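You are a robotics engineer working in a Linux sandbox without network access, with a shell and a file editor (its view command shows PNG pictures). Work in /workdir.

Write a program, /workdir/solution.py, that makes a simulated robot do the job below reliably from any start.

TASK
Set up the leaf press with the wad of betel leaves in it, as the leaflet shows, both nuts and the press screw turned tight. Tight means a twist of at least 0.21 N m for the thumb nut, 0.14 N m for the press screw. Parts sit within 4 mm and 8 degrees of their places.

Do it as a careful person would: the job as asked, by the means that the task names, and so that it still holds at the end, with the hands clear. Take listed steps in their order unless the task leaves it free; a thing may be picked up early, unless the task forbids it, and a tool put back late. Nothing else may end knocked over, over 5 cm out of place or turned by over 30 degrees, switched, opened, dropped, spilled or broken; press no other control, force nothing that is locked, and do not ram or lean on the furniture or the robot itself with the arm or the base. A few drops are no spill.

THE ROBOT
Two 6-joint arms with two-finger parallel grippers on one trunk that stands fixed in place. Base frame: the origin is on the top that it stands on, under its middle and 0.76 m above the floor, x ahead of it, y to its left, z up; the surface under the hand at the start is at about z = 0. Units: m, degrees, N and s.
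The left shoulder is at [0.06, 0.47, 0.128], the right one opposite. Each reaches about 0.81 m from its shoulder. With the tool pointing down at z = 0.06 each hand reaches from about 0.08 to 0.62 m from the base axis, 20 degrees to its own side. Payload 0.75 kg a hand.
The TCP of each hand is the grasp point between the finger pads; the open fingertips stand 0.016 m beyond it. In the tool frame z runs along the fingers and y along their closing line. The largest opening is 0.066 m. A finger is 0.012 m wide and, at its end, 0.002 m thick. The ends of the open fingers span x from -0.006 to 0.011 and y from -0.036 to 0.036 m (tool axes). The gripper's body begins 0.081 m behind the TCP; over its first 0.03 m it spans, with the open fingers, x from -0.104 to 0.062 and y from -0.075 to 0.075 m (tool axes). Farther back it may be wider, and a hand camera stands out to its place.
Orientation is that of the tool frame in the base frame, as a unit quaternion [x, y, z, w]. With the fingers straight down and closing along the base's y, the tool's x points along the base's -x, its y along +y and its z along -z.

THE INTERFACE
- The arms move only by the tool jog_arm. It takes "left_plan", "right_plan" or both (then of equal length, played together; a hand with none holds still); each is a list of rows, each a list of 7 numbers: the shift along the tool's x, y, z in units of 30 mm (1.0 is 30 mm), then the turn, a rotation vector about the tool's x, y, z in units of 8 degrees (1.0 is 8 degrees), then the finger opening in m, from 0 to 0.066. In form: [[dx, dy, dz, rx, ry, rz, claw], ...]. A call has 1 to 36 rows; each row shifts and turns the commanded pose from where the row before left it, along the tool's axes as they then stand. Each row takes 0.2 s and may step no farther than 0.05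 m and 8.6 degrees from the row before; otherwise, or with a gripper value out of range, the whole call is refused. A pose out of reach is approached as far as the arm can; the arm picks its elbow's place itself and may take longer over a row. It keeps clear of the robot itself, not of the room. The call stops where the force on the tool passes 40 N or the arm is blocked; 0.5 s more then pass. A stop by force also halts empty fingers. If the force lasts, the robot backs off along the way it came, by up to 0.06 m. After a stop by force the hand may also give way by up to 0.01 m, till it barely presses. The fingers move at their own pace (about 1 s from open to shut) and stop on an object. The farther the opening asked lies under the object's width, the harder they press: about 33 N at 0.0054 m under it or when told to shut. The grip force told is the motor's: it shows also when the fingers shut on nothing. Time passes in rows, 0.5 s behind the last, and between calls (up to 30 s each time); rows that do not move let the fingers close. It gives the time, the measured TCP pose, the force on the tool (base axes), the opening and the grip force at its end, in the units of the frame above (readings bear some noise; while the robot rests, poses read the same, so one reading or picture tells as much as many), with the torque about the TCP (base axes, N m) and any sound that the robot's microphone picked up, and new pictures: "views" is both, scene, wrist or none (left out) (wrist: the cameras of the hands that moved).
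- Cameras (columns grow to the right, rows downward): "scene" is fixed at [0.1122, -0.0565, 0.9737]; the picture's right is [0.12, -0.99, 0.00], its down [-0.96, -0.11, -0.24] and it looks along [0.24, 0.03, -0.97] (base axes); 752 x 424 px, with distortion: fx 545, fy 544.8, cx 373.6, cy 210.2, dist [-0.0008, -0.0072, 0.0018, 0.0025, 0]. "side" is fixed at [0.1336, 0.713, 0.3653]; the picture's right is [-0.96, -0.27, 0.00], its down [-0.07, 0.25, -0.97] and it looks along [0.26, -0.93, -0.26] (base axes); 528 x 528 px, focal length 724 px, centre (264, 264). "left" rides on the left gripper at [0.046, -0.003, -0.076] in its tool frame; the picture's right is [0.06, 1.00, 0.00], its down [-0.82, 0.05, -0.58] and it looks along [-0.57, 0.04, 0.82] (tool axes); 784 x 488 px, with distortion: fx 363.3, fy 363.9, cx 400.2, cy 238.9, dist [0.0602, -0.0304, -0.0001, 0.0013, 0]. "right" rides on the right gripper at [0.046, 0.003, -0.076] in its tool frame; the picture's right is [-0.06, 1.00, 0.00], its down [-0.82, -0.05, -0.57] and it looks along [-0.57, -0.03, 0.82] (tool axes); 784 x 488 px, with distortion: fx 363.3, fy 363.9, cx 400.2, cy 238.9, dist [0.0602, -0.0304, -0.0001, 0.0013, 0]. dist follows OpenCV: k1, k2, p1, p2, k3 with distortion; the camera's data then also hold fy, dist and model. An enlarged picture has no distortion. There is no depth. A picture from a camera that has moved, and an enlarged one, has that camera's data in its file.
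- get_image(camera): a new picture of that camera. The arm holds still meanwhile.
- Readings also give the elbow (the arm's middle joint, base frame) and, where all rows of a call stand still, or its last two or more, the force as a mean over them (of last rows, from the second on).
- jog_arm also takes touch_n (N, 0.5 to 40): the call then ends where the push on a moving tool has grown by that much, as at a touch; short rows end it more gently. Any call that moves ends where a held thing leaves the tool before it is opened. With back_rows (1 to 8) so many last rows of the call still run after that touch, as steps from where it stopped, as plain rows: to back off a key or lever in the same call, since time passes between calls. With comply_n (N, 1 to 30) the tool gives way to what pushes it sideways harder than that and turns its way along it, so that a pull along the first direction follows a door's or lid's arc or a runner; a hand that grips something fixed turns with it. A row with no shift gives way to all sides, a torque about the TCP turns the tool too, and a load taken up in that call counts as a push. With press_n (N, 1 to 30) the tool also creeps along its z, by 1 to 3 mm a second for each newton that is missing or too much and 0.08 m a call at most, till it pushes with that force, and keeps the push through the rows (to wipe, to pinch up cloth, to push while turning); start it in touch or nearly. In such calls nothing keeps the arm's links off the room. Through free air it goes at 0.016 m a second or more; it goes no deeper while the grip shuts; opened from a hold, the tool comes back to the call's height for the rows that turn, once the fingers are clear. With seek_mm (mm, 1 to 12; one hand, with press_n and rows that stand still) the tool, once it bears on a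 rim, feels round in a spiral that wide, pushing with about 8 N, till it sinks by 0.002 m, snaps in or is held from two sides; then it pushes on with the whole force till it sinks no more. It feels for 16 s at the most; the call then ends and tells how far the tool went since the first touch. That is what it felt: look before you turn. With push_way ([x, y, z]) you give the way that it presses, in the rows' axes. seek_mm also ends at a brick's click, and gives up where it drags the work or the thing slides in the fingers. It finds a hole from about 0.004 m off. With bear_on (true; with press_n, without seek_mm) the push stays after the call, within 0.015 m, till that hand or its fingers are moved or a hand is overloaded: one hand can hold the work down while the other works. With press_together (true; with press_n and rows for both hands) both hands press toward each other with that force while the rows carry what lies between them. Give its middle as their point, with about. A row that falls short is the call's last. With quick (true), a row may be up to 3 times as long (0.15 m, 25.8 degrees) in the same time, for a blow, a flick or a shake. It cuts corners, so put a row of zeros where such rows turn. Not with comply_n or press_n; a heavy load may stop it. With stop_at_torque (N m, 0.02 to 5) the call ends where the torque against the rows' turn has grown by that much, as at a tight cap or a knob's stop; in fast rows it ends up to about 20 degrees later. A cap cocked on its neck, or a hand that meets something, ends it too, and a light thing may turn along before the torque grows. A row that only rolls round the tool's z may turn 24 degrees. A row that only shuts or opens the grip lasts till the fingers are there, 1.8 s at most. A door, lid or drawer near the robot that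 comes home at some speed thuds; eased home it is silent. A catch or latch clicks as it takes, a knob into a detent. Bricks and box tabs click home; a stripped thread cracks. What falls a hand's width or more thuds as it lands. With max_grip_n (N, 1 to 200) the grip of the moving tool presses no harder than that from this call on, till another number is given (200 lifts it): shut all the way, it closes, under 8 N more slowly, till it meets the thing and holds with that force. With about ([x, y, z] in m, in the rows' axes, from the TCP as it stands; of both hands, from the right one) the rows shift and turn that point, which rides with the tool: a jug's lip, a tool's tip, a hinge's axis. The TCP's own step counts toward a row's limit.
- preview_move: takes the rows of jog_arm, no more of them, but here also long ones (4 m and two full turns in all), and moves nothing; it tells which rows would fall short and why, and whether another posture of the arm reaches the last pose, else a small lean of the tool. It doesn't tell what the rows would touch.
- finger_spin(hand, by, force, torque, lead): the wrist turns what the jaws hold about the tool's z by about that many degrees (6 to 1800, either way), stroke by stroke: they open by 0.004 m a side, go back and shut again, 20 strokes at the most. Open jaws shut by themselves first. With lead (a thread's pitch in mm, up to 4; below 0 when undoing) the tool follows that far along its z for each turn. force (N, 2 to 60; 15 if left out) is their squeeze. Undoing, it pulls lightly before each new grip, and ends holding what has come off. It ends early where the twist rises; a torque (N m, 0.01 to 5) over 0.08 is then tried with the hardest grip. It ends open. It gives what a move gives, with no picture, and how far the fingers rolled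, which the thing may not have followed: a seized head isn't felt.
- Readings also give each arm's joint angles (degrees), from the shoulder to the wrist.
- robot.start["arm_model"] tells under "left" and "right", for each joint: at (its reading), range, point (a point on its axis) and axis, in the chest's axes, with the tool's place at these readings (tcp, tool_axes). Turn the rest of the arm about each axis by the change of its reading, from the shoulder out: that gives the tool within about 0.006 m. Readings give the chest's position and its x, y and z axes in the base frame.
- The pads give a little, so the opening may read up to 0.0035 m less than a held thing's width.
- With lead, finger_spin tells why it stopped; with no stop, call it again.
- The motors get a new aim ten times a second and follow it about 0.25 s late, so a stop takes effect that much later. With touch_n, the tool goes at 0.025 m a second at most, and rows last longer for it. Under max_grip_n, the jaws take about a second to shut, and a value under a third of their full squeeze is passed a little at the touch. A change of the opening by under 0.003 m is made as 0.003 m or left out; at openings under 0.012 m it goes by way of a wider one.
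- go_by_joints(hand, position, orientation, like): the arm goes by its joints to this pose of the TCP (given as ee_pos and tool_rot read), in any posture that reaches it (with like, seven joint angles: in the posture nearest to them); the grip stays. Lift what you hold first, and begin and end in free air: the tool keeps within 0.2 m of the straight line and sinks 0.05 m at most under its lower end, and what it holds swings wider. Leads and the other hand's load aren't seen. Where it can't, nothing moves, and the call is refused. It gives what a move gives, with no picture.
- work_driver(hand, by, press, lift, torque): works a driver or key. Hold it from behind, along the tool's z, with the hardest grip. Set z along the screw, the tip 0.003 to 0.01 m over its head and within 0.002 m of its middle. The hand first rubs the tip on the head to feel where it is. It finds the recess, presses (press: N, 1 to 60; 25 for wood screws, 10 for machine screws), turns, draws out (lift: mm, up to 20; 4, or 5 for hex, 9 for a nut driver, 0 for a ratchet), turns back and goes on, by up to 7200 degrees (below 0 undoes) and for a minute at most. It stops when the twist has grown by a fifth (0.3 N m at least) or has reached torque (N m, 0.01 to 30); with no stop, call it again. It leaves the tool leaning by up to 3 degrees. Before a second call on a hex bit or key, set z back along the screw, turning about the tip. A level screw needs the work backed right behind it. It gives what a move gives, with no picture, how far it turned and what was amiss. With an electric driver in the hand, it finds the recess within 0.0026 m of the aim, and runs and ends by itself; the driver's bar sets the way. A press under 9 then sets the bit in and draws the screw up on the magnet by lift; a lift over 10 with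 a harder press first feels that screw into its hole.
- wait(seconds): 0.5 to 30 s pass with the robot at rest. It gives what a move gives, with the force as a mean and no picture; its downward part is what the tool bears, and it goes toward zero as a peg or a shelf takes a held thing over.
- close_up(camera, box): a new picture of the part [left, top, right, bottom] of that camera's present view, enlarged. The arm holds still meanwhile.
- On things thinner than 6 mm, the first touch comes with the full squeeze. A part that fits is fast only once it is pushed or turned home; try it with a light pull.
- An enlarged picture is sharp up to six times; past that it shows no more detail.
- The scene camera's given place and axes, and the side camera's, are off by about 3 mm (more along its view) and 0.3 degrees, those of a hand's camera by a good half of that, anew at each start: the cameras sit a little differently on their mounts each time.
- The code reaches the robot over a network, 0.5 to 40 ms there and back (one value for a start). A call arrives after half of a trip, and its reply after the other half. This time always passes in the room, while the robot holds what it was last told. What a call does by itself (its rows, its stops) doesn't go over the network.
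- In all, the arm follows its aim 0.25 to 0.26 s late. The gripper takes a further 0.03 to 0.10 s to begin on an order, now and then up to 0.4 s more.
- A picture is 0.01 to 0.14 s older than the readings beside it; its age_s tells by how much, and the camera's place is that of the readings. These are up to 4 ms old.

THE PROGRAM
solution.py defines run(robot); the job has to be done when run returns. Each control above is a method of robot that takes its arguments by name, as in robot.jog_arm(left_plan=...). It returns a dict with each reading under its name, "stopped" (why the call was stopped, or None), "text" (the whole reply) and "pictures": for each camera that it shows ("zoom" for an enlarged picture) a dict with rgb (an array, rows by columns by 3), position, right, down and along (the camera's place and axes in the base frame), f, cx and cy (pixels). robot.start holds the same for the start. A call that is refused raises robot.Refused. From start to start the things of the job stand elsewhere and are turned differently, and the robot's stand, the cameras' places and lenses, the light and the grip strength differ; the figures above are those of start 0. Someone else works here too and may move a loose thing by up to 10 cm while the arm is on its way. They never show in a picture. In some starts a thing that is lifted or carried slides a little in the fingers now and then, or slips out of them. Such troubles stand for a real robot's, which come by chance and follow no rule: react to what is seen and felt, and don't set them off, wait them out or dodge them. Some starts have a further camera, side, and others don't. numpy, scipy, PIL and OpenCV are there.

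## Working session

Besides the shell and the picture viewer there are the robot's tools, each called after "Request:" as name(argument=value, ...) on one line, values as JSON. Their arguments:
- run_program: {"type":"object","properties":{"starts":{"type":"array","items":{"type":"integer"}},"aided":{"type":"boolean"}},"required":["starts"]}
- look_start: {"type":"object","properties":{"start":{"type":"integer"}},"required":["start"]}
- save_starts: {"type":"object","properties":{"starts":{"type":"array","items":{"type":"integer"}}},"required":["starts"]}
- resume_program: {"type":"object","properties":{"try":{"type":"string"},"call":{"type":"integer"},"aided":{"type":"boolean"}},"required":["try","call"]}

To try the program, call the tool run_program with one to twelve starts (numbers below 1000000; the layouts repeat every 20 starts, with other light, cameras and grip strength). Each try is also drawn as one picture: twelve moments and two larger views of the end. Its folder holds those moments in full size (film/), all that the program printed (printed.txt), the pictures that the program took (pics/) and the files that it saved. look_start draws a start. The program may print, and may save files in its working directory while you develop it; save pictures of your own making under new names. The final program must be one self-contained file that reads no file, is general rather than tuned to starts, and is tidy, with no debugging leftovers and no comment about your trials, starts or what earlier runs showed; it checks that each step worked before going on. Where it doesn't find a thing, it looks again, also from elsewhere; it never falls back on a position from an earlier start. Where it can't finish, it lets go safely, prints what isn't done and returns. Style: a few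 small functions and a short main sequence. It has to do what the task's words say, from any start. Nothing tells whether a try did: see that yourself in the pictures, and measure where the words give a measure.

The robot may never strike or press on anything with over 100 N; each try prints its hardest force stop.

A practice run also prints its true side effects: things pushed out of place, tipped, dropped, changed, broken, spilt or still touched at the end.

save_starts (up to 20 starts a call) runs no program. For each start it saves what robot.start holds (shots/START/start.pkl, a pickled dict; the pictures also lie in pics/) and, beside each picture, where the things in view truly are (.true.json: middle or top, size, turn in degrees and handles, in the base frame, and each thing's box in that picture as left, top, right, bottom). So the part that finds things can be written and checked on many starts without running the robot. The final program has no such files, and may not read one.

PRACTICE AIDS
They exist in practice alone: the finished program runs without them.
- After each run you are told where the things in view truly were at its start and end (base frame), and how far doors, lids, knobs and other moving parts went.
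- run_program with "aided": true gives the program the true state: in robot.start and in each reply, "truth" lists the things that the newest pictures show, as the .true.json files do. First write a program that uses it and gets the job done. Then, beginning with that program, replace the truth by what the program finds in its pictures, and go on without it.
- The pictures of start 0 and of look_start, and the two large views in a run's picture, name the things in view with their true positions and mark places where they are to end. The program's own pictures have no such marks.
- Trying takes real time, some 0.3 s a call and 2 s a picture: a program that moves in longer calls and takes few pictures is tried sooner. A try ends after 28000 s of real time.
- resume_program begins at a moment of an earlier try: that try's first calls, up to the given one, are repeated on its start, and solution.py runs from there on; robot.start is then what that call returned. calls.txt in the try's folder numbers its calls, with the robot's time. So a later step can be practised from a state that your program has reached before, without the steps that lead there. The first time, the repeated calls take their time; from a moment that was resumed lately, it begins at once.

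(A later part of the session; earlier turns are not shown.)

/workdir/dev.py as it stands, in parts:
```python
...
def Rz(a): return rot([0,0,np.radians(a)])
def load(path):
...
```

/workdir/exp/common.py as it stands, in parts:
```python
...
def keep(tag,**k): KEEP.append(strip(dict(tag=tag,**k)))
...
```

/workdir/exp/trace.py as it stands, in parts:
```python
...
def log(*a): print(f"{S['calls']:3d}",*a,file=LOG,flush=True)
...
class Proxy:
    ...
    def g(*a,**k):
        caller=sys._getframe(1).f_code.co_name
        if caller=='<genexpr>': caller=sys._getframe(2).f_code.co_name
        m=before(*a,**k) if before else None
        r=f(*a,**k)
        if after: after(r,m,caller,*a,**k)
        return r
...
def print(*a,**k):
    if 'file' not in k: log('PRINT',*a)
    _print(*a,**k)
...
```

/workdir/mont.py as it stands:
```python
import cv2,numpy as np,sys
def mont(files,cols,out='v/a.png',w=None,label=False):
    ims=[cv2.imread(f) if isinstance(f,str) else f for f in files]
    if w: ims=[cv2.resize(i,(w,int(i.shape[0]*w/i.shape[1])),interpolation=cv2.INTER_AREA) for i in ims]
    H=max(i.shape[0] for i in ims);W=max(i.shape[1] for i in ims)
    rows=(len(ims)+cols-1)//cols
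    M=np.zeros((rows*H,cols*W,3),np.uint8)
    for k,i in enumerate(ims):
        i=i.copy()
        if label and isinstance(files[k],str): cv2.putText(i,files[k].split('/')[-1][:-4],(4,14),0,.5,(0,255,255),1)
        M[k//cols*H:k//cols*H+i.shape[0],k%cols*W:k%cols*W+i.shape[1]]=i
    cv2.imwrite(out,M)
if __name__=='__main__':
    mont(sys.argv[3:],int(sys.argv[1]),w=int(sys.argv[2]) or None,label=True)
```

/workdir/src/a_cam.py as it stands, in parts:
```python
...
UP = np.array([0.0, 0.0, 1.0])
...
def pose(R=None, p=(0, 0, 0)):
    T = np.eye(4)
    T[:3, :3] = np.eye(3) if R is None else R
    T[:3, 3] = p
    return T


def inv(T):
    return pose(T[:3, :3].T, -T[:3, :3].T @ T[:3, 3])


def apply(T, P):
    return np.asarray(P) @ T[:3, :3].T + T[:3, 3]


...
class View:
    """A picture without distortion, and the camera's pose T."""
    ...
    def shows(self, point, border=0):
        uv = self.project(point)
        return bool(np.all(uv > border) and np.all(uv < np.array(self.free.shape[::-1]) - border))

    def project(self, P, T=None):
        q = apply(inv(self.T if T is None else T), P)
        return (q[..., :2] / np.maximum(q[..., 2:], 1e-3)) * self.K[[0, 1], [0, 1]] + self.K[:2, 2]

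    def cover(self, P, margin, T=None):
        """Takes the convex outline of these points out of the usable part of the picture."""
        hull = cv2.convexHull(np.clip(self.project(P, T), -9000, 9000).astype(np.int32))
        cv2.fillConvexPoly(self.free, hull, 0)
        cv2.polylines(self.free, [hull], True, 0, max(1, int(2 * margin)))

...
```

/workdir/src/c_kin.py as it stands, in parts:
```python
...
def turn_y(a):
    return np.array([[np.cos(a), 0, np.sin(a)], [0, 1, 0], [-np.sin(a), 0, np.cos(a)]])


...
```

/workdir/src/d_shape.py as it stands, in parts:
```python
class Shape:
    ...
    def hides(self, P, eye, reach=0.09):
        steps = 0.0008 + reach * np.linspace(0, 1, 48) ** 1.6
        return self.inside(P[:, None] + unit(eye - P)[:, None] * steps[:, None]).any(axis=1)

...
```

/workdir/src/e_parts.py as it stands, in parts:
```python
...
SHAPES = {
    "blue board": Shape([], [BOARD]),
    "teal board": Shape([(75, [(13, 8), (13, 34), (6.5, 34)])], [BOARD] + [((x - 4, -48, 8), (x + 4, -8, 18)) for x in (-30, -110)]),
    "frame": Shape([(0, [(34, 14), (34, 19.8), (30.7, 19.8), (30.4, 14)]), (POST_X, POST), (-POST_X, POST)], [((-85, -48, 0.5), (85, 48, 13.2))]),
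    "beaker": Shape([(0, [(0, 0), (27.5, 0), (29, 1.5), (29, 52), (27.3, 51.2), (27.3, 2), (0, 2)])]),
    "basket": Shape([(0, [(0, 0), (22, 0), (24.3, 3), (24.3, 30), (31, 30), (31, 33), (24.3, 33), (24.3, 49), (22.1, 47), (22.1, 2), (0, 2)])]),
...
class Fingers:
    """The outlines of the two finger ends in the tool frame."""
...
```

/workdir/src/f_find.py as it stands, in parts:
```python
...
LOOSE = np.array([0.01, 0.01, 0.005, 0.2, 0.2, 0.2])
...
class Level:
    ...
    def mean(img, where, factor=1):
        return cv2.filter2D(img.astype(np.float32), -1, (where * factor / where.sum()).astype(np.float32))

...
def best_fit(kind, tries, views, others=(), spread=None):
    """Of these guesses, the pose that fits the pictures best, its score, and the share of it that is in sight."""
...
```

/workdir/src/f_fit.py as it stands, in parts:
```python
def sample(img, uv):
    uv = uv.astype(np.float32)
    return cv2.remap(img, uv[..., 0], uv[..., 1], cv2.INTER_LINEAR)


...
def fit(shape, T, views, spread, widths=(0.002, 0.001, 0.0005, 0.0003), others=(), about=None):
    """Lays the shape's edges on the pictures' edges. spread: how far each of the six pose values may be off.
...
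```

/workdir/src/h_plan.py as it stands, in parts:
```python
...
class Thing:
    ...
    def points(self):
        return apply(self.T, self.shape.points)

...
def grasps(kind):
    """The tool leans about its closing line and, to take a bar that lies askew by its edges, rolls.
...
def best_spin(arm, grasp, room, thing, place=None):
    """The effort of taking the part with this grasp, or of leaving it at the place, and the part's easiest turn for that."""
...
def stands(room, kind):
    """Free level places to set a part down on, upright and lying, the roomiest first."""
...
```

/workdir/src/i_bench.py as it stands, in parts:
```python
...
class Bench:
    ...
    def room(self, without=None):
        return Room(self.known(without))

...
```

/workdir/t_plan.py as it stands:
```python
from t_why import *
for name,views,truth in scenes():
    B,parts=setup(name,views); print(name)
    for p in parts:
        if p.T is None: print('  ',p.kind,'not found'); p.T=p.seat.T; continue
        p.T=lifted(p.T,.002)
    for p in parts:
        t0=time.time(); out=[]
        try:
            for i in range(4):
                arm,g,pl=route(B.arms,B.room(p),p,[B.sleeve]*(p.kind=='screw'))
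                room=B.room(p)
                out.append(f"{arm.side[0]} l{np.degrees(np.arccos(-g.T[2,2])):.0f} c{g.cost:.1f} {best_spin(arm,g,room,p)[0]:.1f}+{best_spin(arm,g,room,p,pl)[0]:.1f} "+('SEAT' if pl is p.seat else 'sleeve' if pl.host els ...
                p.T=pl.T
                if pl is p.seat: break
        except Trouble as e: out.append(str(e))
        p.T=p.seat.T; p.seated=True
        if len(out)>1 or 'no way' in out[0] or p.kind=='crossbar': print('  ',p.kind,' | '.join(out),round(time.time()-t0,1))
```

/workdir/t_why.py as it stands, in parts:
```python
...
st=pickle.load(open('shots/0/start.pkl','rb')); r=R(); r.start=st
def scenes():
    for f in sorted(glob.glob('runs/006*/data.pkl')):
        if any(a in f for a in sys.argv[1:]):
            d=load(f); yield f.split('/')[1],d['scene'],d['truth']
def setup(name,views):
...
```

View /workdir/v/a.png

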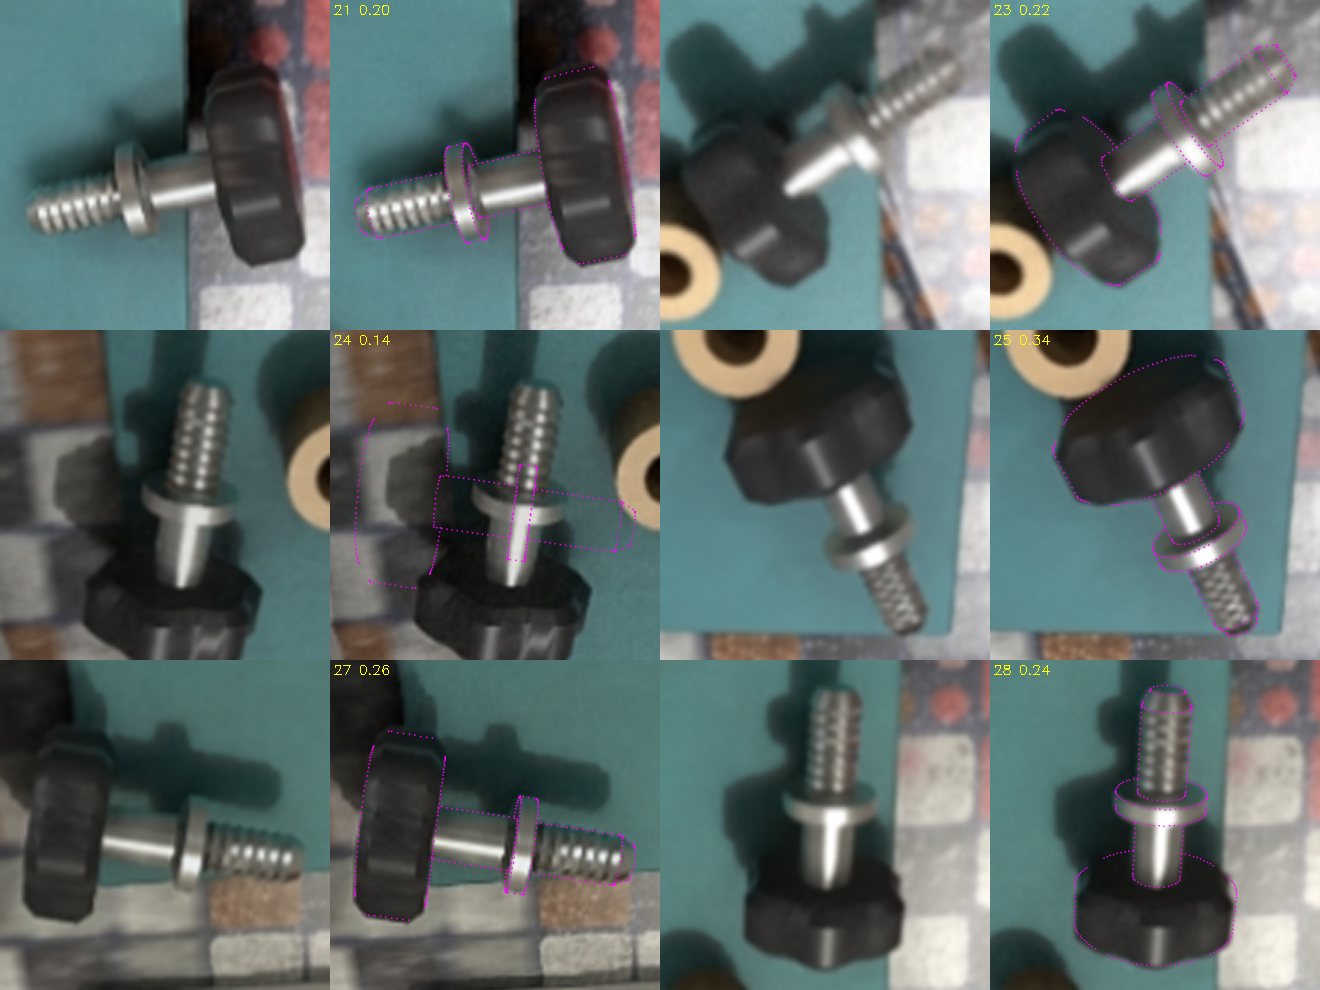

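```bash
cd /workdir && cat >> dev.py <<'E'
def looks(run):
    """(keep entry, View) for each hand look of a traced run"""
    K=pickle.load(open(f'/workdir/runs/{run}/keep.pkl','rb'))
    fs=[f for f in sorted(glob.glob(f'/workdir/runs/{run}/pics/*.json'),key=lambda f:int(os.path.basename(f).split('_')[0])) if f.endswith(('left.json','right.json')) and not os.path.basename(f).startswith('000')]
    fs=fs[-len(K):] if len(fs)>len(K) else fs
    for k,f in zip(K,fs):
        def get(k=k,f=f):
            pic=json.load(open(f)); pic['rgb']=cv2.imread(f[:-4]+'png')[:,:,::-1]
            v=View(pic,k['white']); fi=Fingers(k['width'])
            for piece in fi.both(Fingers.WEDGE)+fi.both(Fingers.ROOT): v.cover(piece,3,k['eye'])
            v.T=k['T']; return v
        yield k,get
E
cat > t_s2.py <<'E'
from dev import *
def stats(T,v,tag):
    sh=SHAPES['screw']; out=[]
    for lo,hi in ((.046,1),(0,.045)):
        P=sh.points[(sh.points[:,2]>=lo)&(sh.points[:,2]<=hi)]; Q=apply(T,P[~sh.hides(P,apply(inv(T),v.eye))]); uv=v.project(Q)
        ok=sample(v.free,uv[None])[0]==255
        if ok.sum()<10: return
        c=np.log((sample(v.rgb,uv[None])[0][ok]+8.)/v.white); pc=lambda a:np.percentile(a,(20,50,80))
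        out.append(f"light {pc(c.mean(1))} tint {pc(np.hypot(c[:,0]-c[:,1],c[:,2]-c[:,1]))}")
    print(tag,v.white.round(),' | '.join(out))
for run in ('018_start21','018_start24'):
    n=0
    for k,get in looks(run):
        T=[T for kind,T in k['things'] if kind=='screw']; tr=[t for t in k['truth'] if t['name']=='press screw']
        if not tr or k['side']!='right': continue
        if T and np.linalg.norm(apply(T[0],UP*.031)-tr[0]['centre'])<.015: T0=T[0]
        v=get()
        if v.shows(T0[:3,3],40) and np.linalg.norm(v.eye-T0[:3,3])<.25 and n<7:
            n+=1; T,s,si=best_fit('screw',[T0],[v]); stats(T,v,f"{run} {k['call']} {s:.2f} f{fit(SHAPES['screw'],T,[v],LOOSE,(.0004,))[1]:.2f} {si:.2f}")
for s in (21,23,25,27,28):
    d=load(f'runs/006_start{s}/data.pkl')
    for t,side,v,z,*_ in d['hand']:
        if t['name']=='press screw':
            c=np.array(t['centre']); tries=[pose(R,c-R[:,2]*.031) for R in (Rz(t['yaw']+a)@turn_y(np.pi/2) for a in (0,180))]
            T,sc,sight=best_fit('screw',tries,[v]); stats(T,v,f'{s} {sc:.2f}')
            w=[w for w in d['scene'][1:] if w.shows(c,30)][0]; T,sc,sight=best_fit('screw',tries,[w]); stats(T,w,f'{s} scene {sc:.2f}')
E
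./py t_s2.py
```

```text
Traceback (most recent call last):
  File "/workdir/t_s2.py", line 18, in <module>
    if v.shows(T0[:3,3],40) and np.linalg.norm(v.eye-T0[:3,3])<.25 and n<7:
               ^^
NameError: name 'T0' is not defined. Did you mean: 'T'?
```

```bash
cd /workdir && python3 - <<'E'
s=open('t_s2.py').read()
s=s.replace("        if T and np.linalg.norm(apply(T[0],UP*.031)-tr[0]['centre'])<.015: T0=T[0]\n        v=get()\n","        v=get(); c=np.array(tr[0]['centre'])+(-.007,.005,0); tries=[pose(R,c-R[:,2]*.031) for R in (Rz(a)@turn_y(np.pi/2) for a in range(0,360,30))]; T0=tries[0]\n").replace("best_fit('screw',[T0],[v])","best_fit('screw',tries,[v])")
open('t_s2.py','w').write(s)
E
./py t_s2.py
```

```text
018_start21 242 0.11 f0.43 0.14 [ 127.00  122.00  117.00] light [-1.45 -1.19 -0.46] tint [ 0.06  0.12  0.32] | light [-0.58 -0.42 -0.41] tint [ 0.40  0.40  0.40]
018_start24 191 0.09 f0.19 0.97 [ 104.00  102.00   97.00] light [-1.07 -0.70 -0.03] tint [ 0.03  0.08  0.27] | light [-0.73 -0.58  0.12] tint [ 0.05  0.31  0.41]
018_start24 239 0.10 f0.27 0.68 [ 104.00  102.00   97.00] light [-0.49 -0.03  0.53] tint [ 0.24  0.29  0.44] | light [-0.27 -0.05  0.21] tint [ 0.02  0.04  0.37]
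018_start24 241 0.16 f0.33 0.85 [ 104.00  102.00   97.00] light [-1.04 -0.58 -0.23] tint [ 0.03  0.09  0.41] | light [-0.63 -0.07  0.20] tint [ 0.03  0.09  0.40]
018_start24 243 0.08 f0.17 1.00 [ 104.00  102.00   97.00] light [-1.11 -0.67 -0.09] tint [ 0.03  0.08  0.22] | light [-0.53 -0.47 -0.14] tint [ 0.11  0.44  0.47]
018_start24 245 0.08 f0.19 1.00 [ 104.00  102.00   97.00] light [-0.64  0.05  0.57] tint [ 0.20  0.26  0.40] | light [-1.09 -0.21  0.00] tint [ 0.03  0.12  0.32]
018_start24 259 0.07 f0.18 0.56 [ 104.00  102.00   97.00] light [-0.76 -0.46  0.36] tint [ 0.22  0.34  0.38] | light [-0.12  0.08  0.38] tint [ 0.01  0.04  0.32]
018_start24 309 0.07 f0.17 0.58 [ 104.00  102.00   97.00] light [-0.85 -0.56  0.15] tint [ 0.23  0.32  0.39] | light [-0.17 -0.03  0.27] tint [ 0.02  0.03  0.31]
21 0.12 [ 113.00  108.00  104.00] light [-0.63 -0.42  0.31] tint [ 0.03  0.05  0.08] | light [ 0.05  0.13  0.20] tint [ 0.03  0.28  0.40]
21 scene 0.11 [ 147.00  138.00  129.00] light [-0.92 -0.81 -0.65] tint [ 0.03  0.05  0.22] | light [-0.46 -0.22  0.01] tint [ 0.04  0.38  0.46]
23 0.22 [ 116.00  112.00  108.00] light [-0.93 -0.62 -0.17] tint [ 0.05  0.11  0.26] | light [-0.11  0.24  0.29] tint [ 0.02  0.03  0.08]
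23 scene 0.34 [ 150.00  149.00  149.00] light [-1.20 -0.93 -0.70] tint [ 0.03  0.08  0.22] | light [-0.53 -0.28 -0.06] tint [ 0.01  0.03  0.10]
25 0.34 [ 112.00  110.00  107.00] light [-1.20 -1.00 -0.54] tint [ 0.05  0.15  0.25] | light [-0.15  0.01  0.13] tint [ 0.03  0.08  0.19]
25 scene 0.40 [ 135.00  134.00  131.00] light [-1.12 -1.02 -0.72] tint [ 0.07  0.16  0.26] | light [-0.40 -0.21 -0.10] tint [ 0.03  0.15  0.27]
27 0.18 [ 98.00  96.00  90.00] light [-0.93 -0.58 -0.30] tint [ 0.02  0.08  0.28] | light [-0.43 -0.04  0.17] tint [ 0.03  0.23  0.37]
27 scene 0.37 [ 147.00  138.00  126.00] light [-1.17 -0.97 -0.64] tint [ 0.03  0.07  0.17] | light [-0.47 -0.13 -0.07] tint [ 0.05  0.14  0.25]
28 0.24 [ 103.00  100.00   94.00] light [-1.04 -0.69 -0.14] tint [ 0.02  0.07  0.20] | light [-0.36 -0.16  0.08] tint [ 0.05  0.19  0.49]
28 scene 0.31 [ 126.00  129.00  125.00] light [-1.45 -1.21 -0.81] tint [ 0.03  0.06  0.19] | light [-0.69 -0.52 -0.23] tint [ 0.05  0.21  0.55]
```

```bash
cd /workdir && W=220 ./lg 018_start25 97 124 | grep -v "fit inspect"; echo; ./lg 018_start24 | grep -n "MOUNT"
```

```text
 97   travel l pick [218.1 190.3 75.6] tilt 0 miss [-2.0 1.6 1.0][-0.2 -0.1 -0.0]
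 98   look l pick learnt [0.0 0.1 0.2][0.0 -0.0 0.0] | wad [211, 195, 17] y-138 t0
 98    fit pick wad 0.40 sight 1.00 [0.2 0.1 0.3][-0.0 -0.0 -0.0]
106   ease left -1.1 [0.5 1.0 1.1][0.1 0.1 0.2] 14.3/1.2/3N 8.5/1.0/2N 2.2/0.8/3N 0.1/2.2/3N -0.6/1.7/1N -1.1/1.2/2N -1.1/1.1/1N
107   fingers pick 0 -> 31.7 3.7 [0.6 1.3 -0.6][0.1 0.1 0.3]
109   look l check_hand learnt [0.1 0.1 -0.1][0.0 -0.0 -0.0] | frame [287, 10, 72] y-64 t0; wad [210, 195, 69] y-139 t0
109    fit check_hand wad 0.38 sight 0.85 [-1.5 1.5 2.3][-0.0 11.5 0.3]
109  route wad left lean 11 h13 SEAT 0.0s
110   travel l lower [295.5 9.8 144.4] tilt 11 miss [0.4 1.1 2.5][-0.1 -0.2 0.4]
111   look l check_hand learnt [-0.8 0.1 0.2][0.1 0.1 -0.1] | frame [287, 10, 72] y-64 t0; wad [286, 10, 125] y-98 t11
111    fit check_hand wad 0.46 sight 0.86 [-1.1 -0.2 -0.3][-0.0 -11.5 0.0]
116   ease left -2.2 [-0.5 0.5 2.2][-0.1 -0.0 -0.0] 4.1/1.9/0N -0.0/1.9/3N -1.8/1.1/2N -2.2/0.7/2N
117   look l check_hand learnt [-0.0 -0.1 -0.0][0.0 0.0 -0.0] | frame [287, 10, 72] y-64 t0; wad [287, 9, 106] y-97 t0
117    fit check_hand wad 0.33 sight 0.90 [0.3 -0.2 2.8][-0.0 11.5 0.3]
117   ease left -2.0 [-0.3 0.3 2.0][-11.5 1.8 -0.1] 
118   ease left -0.5 [2.6 -0.4 0.5][-5.6 0.6 0.4] -0.5/2.6/-0N
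120   fingers let_go 38 -> 37.6 0.0 [0.2 -0.0 1.6][0.1 -0.1 -0.1]
122   look l move learnt [-0.0 0.1 -0.2][0.0 0.1 0.0] | frame [287, 10, 72] y-64 t0; wad [289, 14, 59] y-166 t85
122    fit sits wad 0.24 sight 0.61 [2.4 1.2 0.9][-0.0 -0.0 -0.0]
122  sits wad True
122 === MOUNT piston cpu 67s
123   travel l look_at [421.3 203.8 114.6] tilt 0 miss [-1.4 1.1 2.9][0.9 -0.3 0.3]
124   look l look_at learnt [-0.1 -0.5 0.1][-0.0 -0.0 -0.1] | piston [440, 164, 30] y-1 t0

37:  9 === MOUNT beaker cpu 20s
73: 47 === MOUNT basket cpu 30s
111: 86 === MOUNT wad cpu 41s
```

```bash
cd /workdir && cat t_why.py; time ./py t_plan.py
```

```text
from dev import *
class R: pass
st=pickle.load(open('shots/0/start.pkl','rb')); r=R(); r.start=st
def scenes():
    for f in sorted(glob.glob('runs/006*/data.pkl')):
        if any(a in f for a in sys.argv[1:]):
            d=load(f); yield f.split('/')[1],d['scene'],d['truth']
def setup(name,views):
    B=Bench(r); parts=steps(B); B.scene=views
    c=f'/tmp/poses_{name}.pkl'
    if os.path.exists(c):
        for t,T in zip(B.boards+[B.frame]+B.parts,pickle.load(open(c,'rb'))): t.T=T
        return B,parts
    w=grey_of(views[0].rgb)
    for v in views: v.white=w; v.slopes=v.greens=None
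    for b in B.boards: b.T=find_board(b.kind,views[1:])
    B.frame.T=B.search(B.frame,views)
    on_board = lambda P: np.any([(abs(apply(inv(board.T), P)[..., :2]) < (0.19, 0.082)).all(axis=-1) for board in B.boards], axis=0)
    for p in B.parts: p.T=B.search(p,views,on_board,fallen=False)
    pickle.dump([t.T for t in B.boards+[B.frame]+B.parts],open(c,'wb'))
    return B,parts
if __name__=='__main__':
  for name,views,truth in scenes():
    B,parts=setup(name,views); print(name)
    for p in parts:
        if p.kind in('crossbar','nut','screw'):
            room=B.room(p); print(p.kind,p.T[:3,3]*1000,'tilt',np.degrees(np.arccos(p.T[2,2])).round(), 'low',p.points[:,2].min()*1000,'seat',p.seat.T[:3,3]*1000)
            for arm in B.arms:
                print('  ',arm.side,' '.join(f"{np.degrees(np.arccos(-g.T[2,2])):.0f}:{best_spin(arm,g,room,p)[0]:.1f}/{best_spin(arm,g,room,p,p.seat)[0]:.1f}".replace('inf','-') for g in grasps(p.kind)))
        p.T=p.seat.T; p.seated=True
real	0m0.446s
user	0m0.522s
sys	0m0.071s
```

```bash
cd /workdir && ls runs/006*/data.pkl; sed -i 's/lifted(p.T,.002)/lifted(p.T,.003)/' t_plan.py; time ./py t_plan.py start; ./py t_why.py start21 start28 | grep -A2 "^screw"
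```

```text
runs/006_start21/data.pkl
runs/006_start23/data.pkl
runs/006_start24/data.pkl
runs/006_start25/data.pkl
runs/006_start27/data.pkl
runs/006_start28/data.pkl
006_start21
   crossbar r l0 c0.8 0.1+0.6 SEAT 0.2
   screw no way to bring the screw to its place 0.6
006_start23
   crossbar r l15 c0.0 0.1+0.1 SEAT 0.3
   nut r l20 c0.0 0.1+0.1 [ 145   86]t0 | r l0 c0.0 0.0+0.0 SEAT 7.3
   nut r l0 c0.0 0.0+0.0 [145  -4]t0 | l l0 c0.0 0.0+0.0 SEAT 6.3
   screw r l60 c0.0 0.2+0.6 sleeve | r l0 c0.0 0.0+0.4 SEAT 1.1
006_start24
   crossbar r l12 c0.0 2.5+0.1 [ 385 -104]t0 | r l0 c0.0 0.0+0.1 SEAT 2.3
   screw r l60 c0.0 1.2+0.6 sleeve | r l0 c0.0 0.0+0.0 SEAT 1.2
006_start25
   crossbar r l15 c0.0 0.1+0.1 SEAT 0.2
   nut r l0 c0.0 0.1+0.0 [175 -75]t0 | l l0 c0.0 0.0+0.0 SEAT 7.4
   screw r l60 c0.0 0.4+0.6 sleeve | r l0 c0.0 0.0+0.6 SEAT 1.3
006_start27
   crossbar r l25 c0.8 2.5+0.2 SEAT 1.9
   nut r l0 c1.0 0.4+0.0 [160 -85]t0 | l l0 c0.0 0.0+0.0 SEAT 6.7
   screw r l60 c0.0 0.9+0.6 sleeve | r l0 c0.0 0.0+0.0 SEAT 1.2
006_start28
   crossbar no way to bring the crossbar to its place 1.7
   nut r l0 c0.0 0.1+0.0 [145  -3]t0 | l l0 c0.0 0.0+0.0 SEAT 7.2
   screw no way to bring the screw to its place 0.8
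screw [ 320.52 -109.34   21.61] tilt 84.0 low 5.8876787274266364 seat [ 240.83   61.01  106.97]
   left 0:-/0.0 45:-/- 45:-/- 60:-/- 60:-/- 75:0.3/- 75:-/- 90:-/- 90:-/- 105:-/- 105:-/- 120:-/- 120:-/- 135:-/- 135:-/-
   right 0:-/- 45:-/- 45:-/- 60:-/- 60:-/- 75:0.3/- 75:-/- 90:0.1/- 90:0.1/- 105:0.1/- 105:0.2/- 120:0.2/- 120:0.3/- 135:1.8/- 135:0.5/-
--
screw [ 282.32 -141.80   25.93] tilt 104.0 low -8.226149512373922 seat [289.18  -2.40 106.96]
   left 0:-/0.3 45:-/- 45:-/- 60:-/- 60:-/- 75:-/- 75:-/- 90:-/- 90:-/- 105:-/- 105:-/- 120:-/- 120:-/- 135:-/- 135:-/-
   right 0:-/0.2 45:-/- 45:-/- 60:-/- 60:-/- 75:-/- 75:-/- 90:-/- 90:-/- 105:-/- 105:-/- 120:-/- 120:-/- 135:-/- 135:-/-
real	1m3.467s
user	1m12.999s
sys	0m0.316s
```

```bash
cd /workdir && cat > t_why2.py <<'E'
from t_why import *
for name,views,truth in scenes():
    B,parts=setup(name,views); print(name)
    for p in parts[:-1]: p.T=p.seat.T; p.seated=True
    p=parts[-1]; room=B.room(p); st=stands(room,'screw'); print(len(st),'sleeve',B.sleeve.T[:3,3])
    f=lambda pl,arm:' '.join(f"{np.degrees(np.arccos(-g.T[2,2])):.0f}:{best_spin(arm,g,room,p,pl)[0]:.1f}" for g in grasps(p.kind) if best_spin(arm,g,room,p,pl)[0]<np.inf)
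    for pl in [B.sleeve]+st[::4]:
        print(pl.T[:3,3]*1000,pl.T[:3,2],'L',f(pl,B.arms[0]),'R',f(pl,B.arms[1]))
E
./py t_why2.py start21 start28
```

```text
006_start21
32 sleeve [ 0.37 -0.13  0.01]
[ 371.70 -127.40    9.96] [ 0.00 -0.00  1.00] L 45:0.4 45:0.3 60:0.6 60:0.6 75:0.9 90:1.2 R 0:0.0 45:0.3 45:0.3 60:0.6 60:0.6 75:0.8 90:6.0
[354.00  -6.49  20.60] [ 1.00  0.00  0.00] L 90:0.9 90:1.6 105:0.2 105:0.1 120:0.2 R 90:0.3 90:0.4 105:0.2 105:0.1 120:0.2
[363.08 -28.41  20.60] [ 0.71  0.71  0.00] L 45:1.2 60:0.3 75:0.2 75:0.1 90:0.2 90:0.1 105:0.5 105:0.4 R 90:1.5 105:0.1 120:1.4 120:0.2
[385.00 -37.49  20.60] [ 0.00  1.00  0.00] L 45:0.4 45:0.3 60:0.2 60:0.2 75:0.1 75:0.1 90:0.1 90:0.1 R 90:0.5 90:0.7 105:0.1 105:0.1 120:0.2 120:0.2 135:0.4
[406.92 -28.41  20.60] [-0.71  0.71  0.00] L 60:2.7 75:0.1 90:0.0 R 75:0.4 90:0.1 90:0.2 105:0.1 105:0.1 120:0.2 120:0.3 135:0.4
[416.00  -6.49  20.60] [-1.00  0.00  0.00] L 75:0.1 90:0.0 90:1.0 R 75:0.1 90:0.0 90:0.9 105:0.6 105:0.5
[ 406.92   15.43   20.60] [-0.71 -0.71  0.00] L 90:0.3 90:0.5 105:0.1 105:0.2 120:0.2 120:0.3 135:0.4 R 60:0.2 60:0.9 75:0.1 90:0.0
[ 385.00   24.51   20.60] [-0.00 -1.00  0.00] L 105:0.1 105:0.1 120:0.2 120:0.2 135:0.3 135:0.4 R 45:0.4 45:0.9 60:0.2 60:0.2 75:0.1 75:0.1 90:0.1 90:0.1 105:1.0
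[ 363.08   15.43   20.60] [ 0.71 -0.71  0.00] L 105:0.1 120:0.2 135:2.6 R 45:1.2 60:0.3 75:0.1 75:0.1 90:0.1 90:0.1 105:0.2 105:0.1 120:0.5
006_start28
32 sleeve [ 0.37 -0.18  0.01]
[ 371.81 -182.10    9.95] [ 0.00  0.00  1.00] L  R 0:0.0 45:0.3 45:0.4 60:0.6 60:0.6 75:1.1 90:6.2
[114.00  -3.32  20.60] [ 1.00  0.00  0.00] L 75:0.4 90:0.3 90:0.0 105:0.1 R 75:0.4 90:0.3 90:0.0 105:0.1
[123.08 -25.24  20.60] [ 0.71  0.71  0.00] L 75:0.1 90:0.1 105:0.1 105:0.1 R 75:0.4 90:0.2 105:0.2 105:0.1
[145.00 -34.32  20.60] [ 0.00  1.00  0.00] L 60:0.4 60:0.6 75:0.1 75:1.7 90:0.1 105:0.1 120:0.2 R 75:0.1 90:0.0 105:0.1 120:0.7 120:0.2
[166.92 -25.24  20.60] [-0.71  0.71  0.00] L 90:0.0 90:0.4 105:0.1 105:0.3 120:0.4 120:0.5 R 90:0.1 90:0.3 105:0.1 105:0.1 120:0.4 120:0.2 135:0.5 135:0.4
[176.00  -3.32  20.60] [-1.00  0.00  0.00] L 90:0.2 105:2.6 120:0.3 R 90:0.2 105:2.6 120:0.3
[ 166.92   18.60   20.60] [-0.71 -0.71  0.00] L 90:0.1 90:0.3 105:0.3 105:0.1 120:0.3 R 90:0.0 90:0.4 105:0.3 105:0.3 120:0.5
[ 145.00   27.68   20.60] [-0.00 -1.00  0.00] L 75:0.1 90:0.1 105:0.1 120:0.8 120:0.2 R 60:0.4 60:0.6 75:0.1 75:1.6 90:0.0 105:0.1 120:0.2
[ 123.08   18.60   20.60] [ 0.71 -0.71  0.00] L 60:1.9 75:0.4 75:0.3 90:0.2 90:0.0 105:0.4 105:0.1 R 60:1.0 75:0.1 75:0.3 90:0.1 90:0.1 105:0.3 105:0.1
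```

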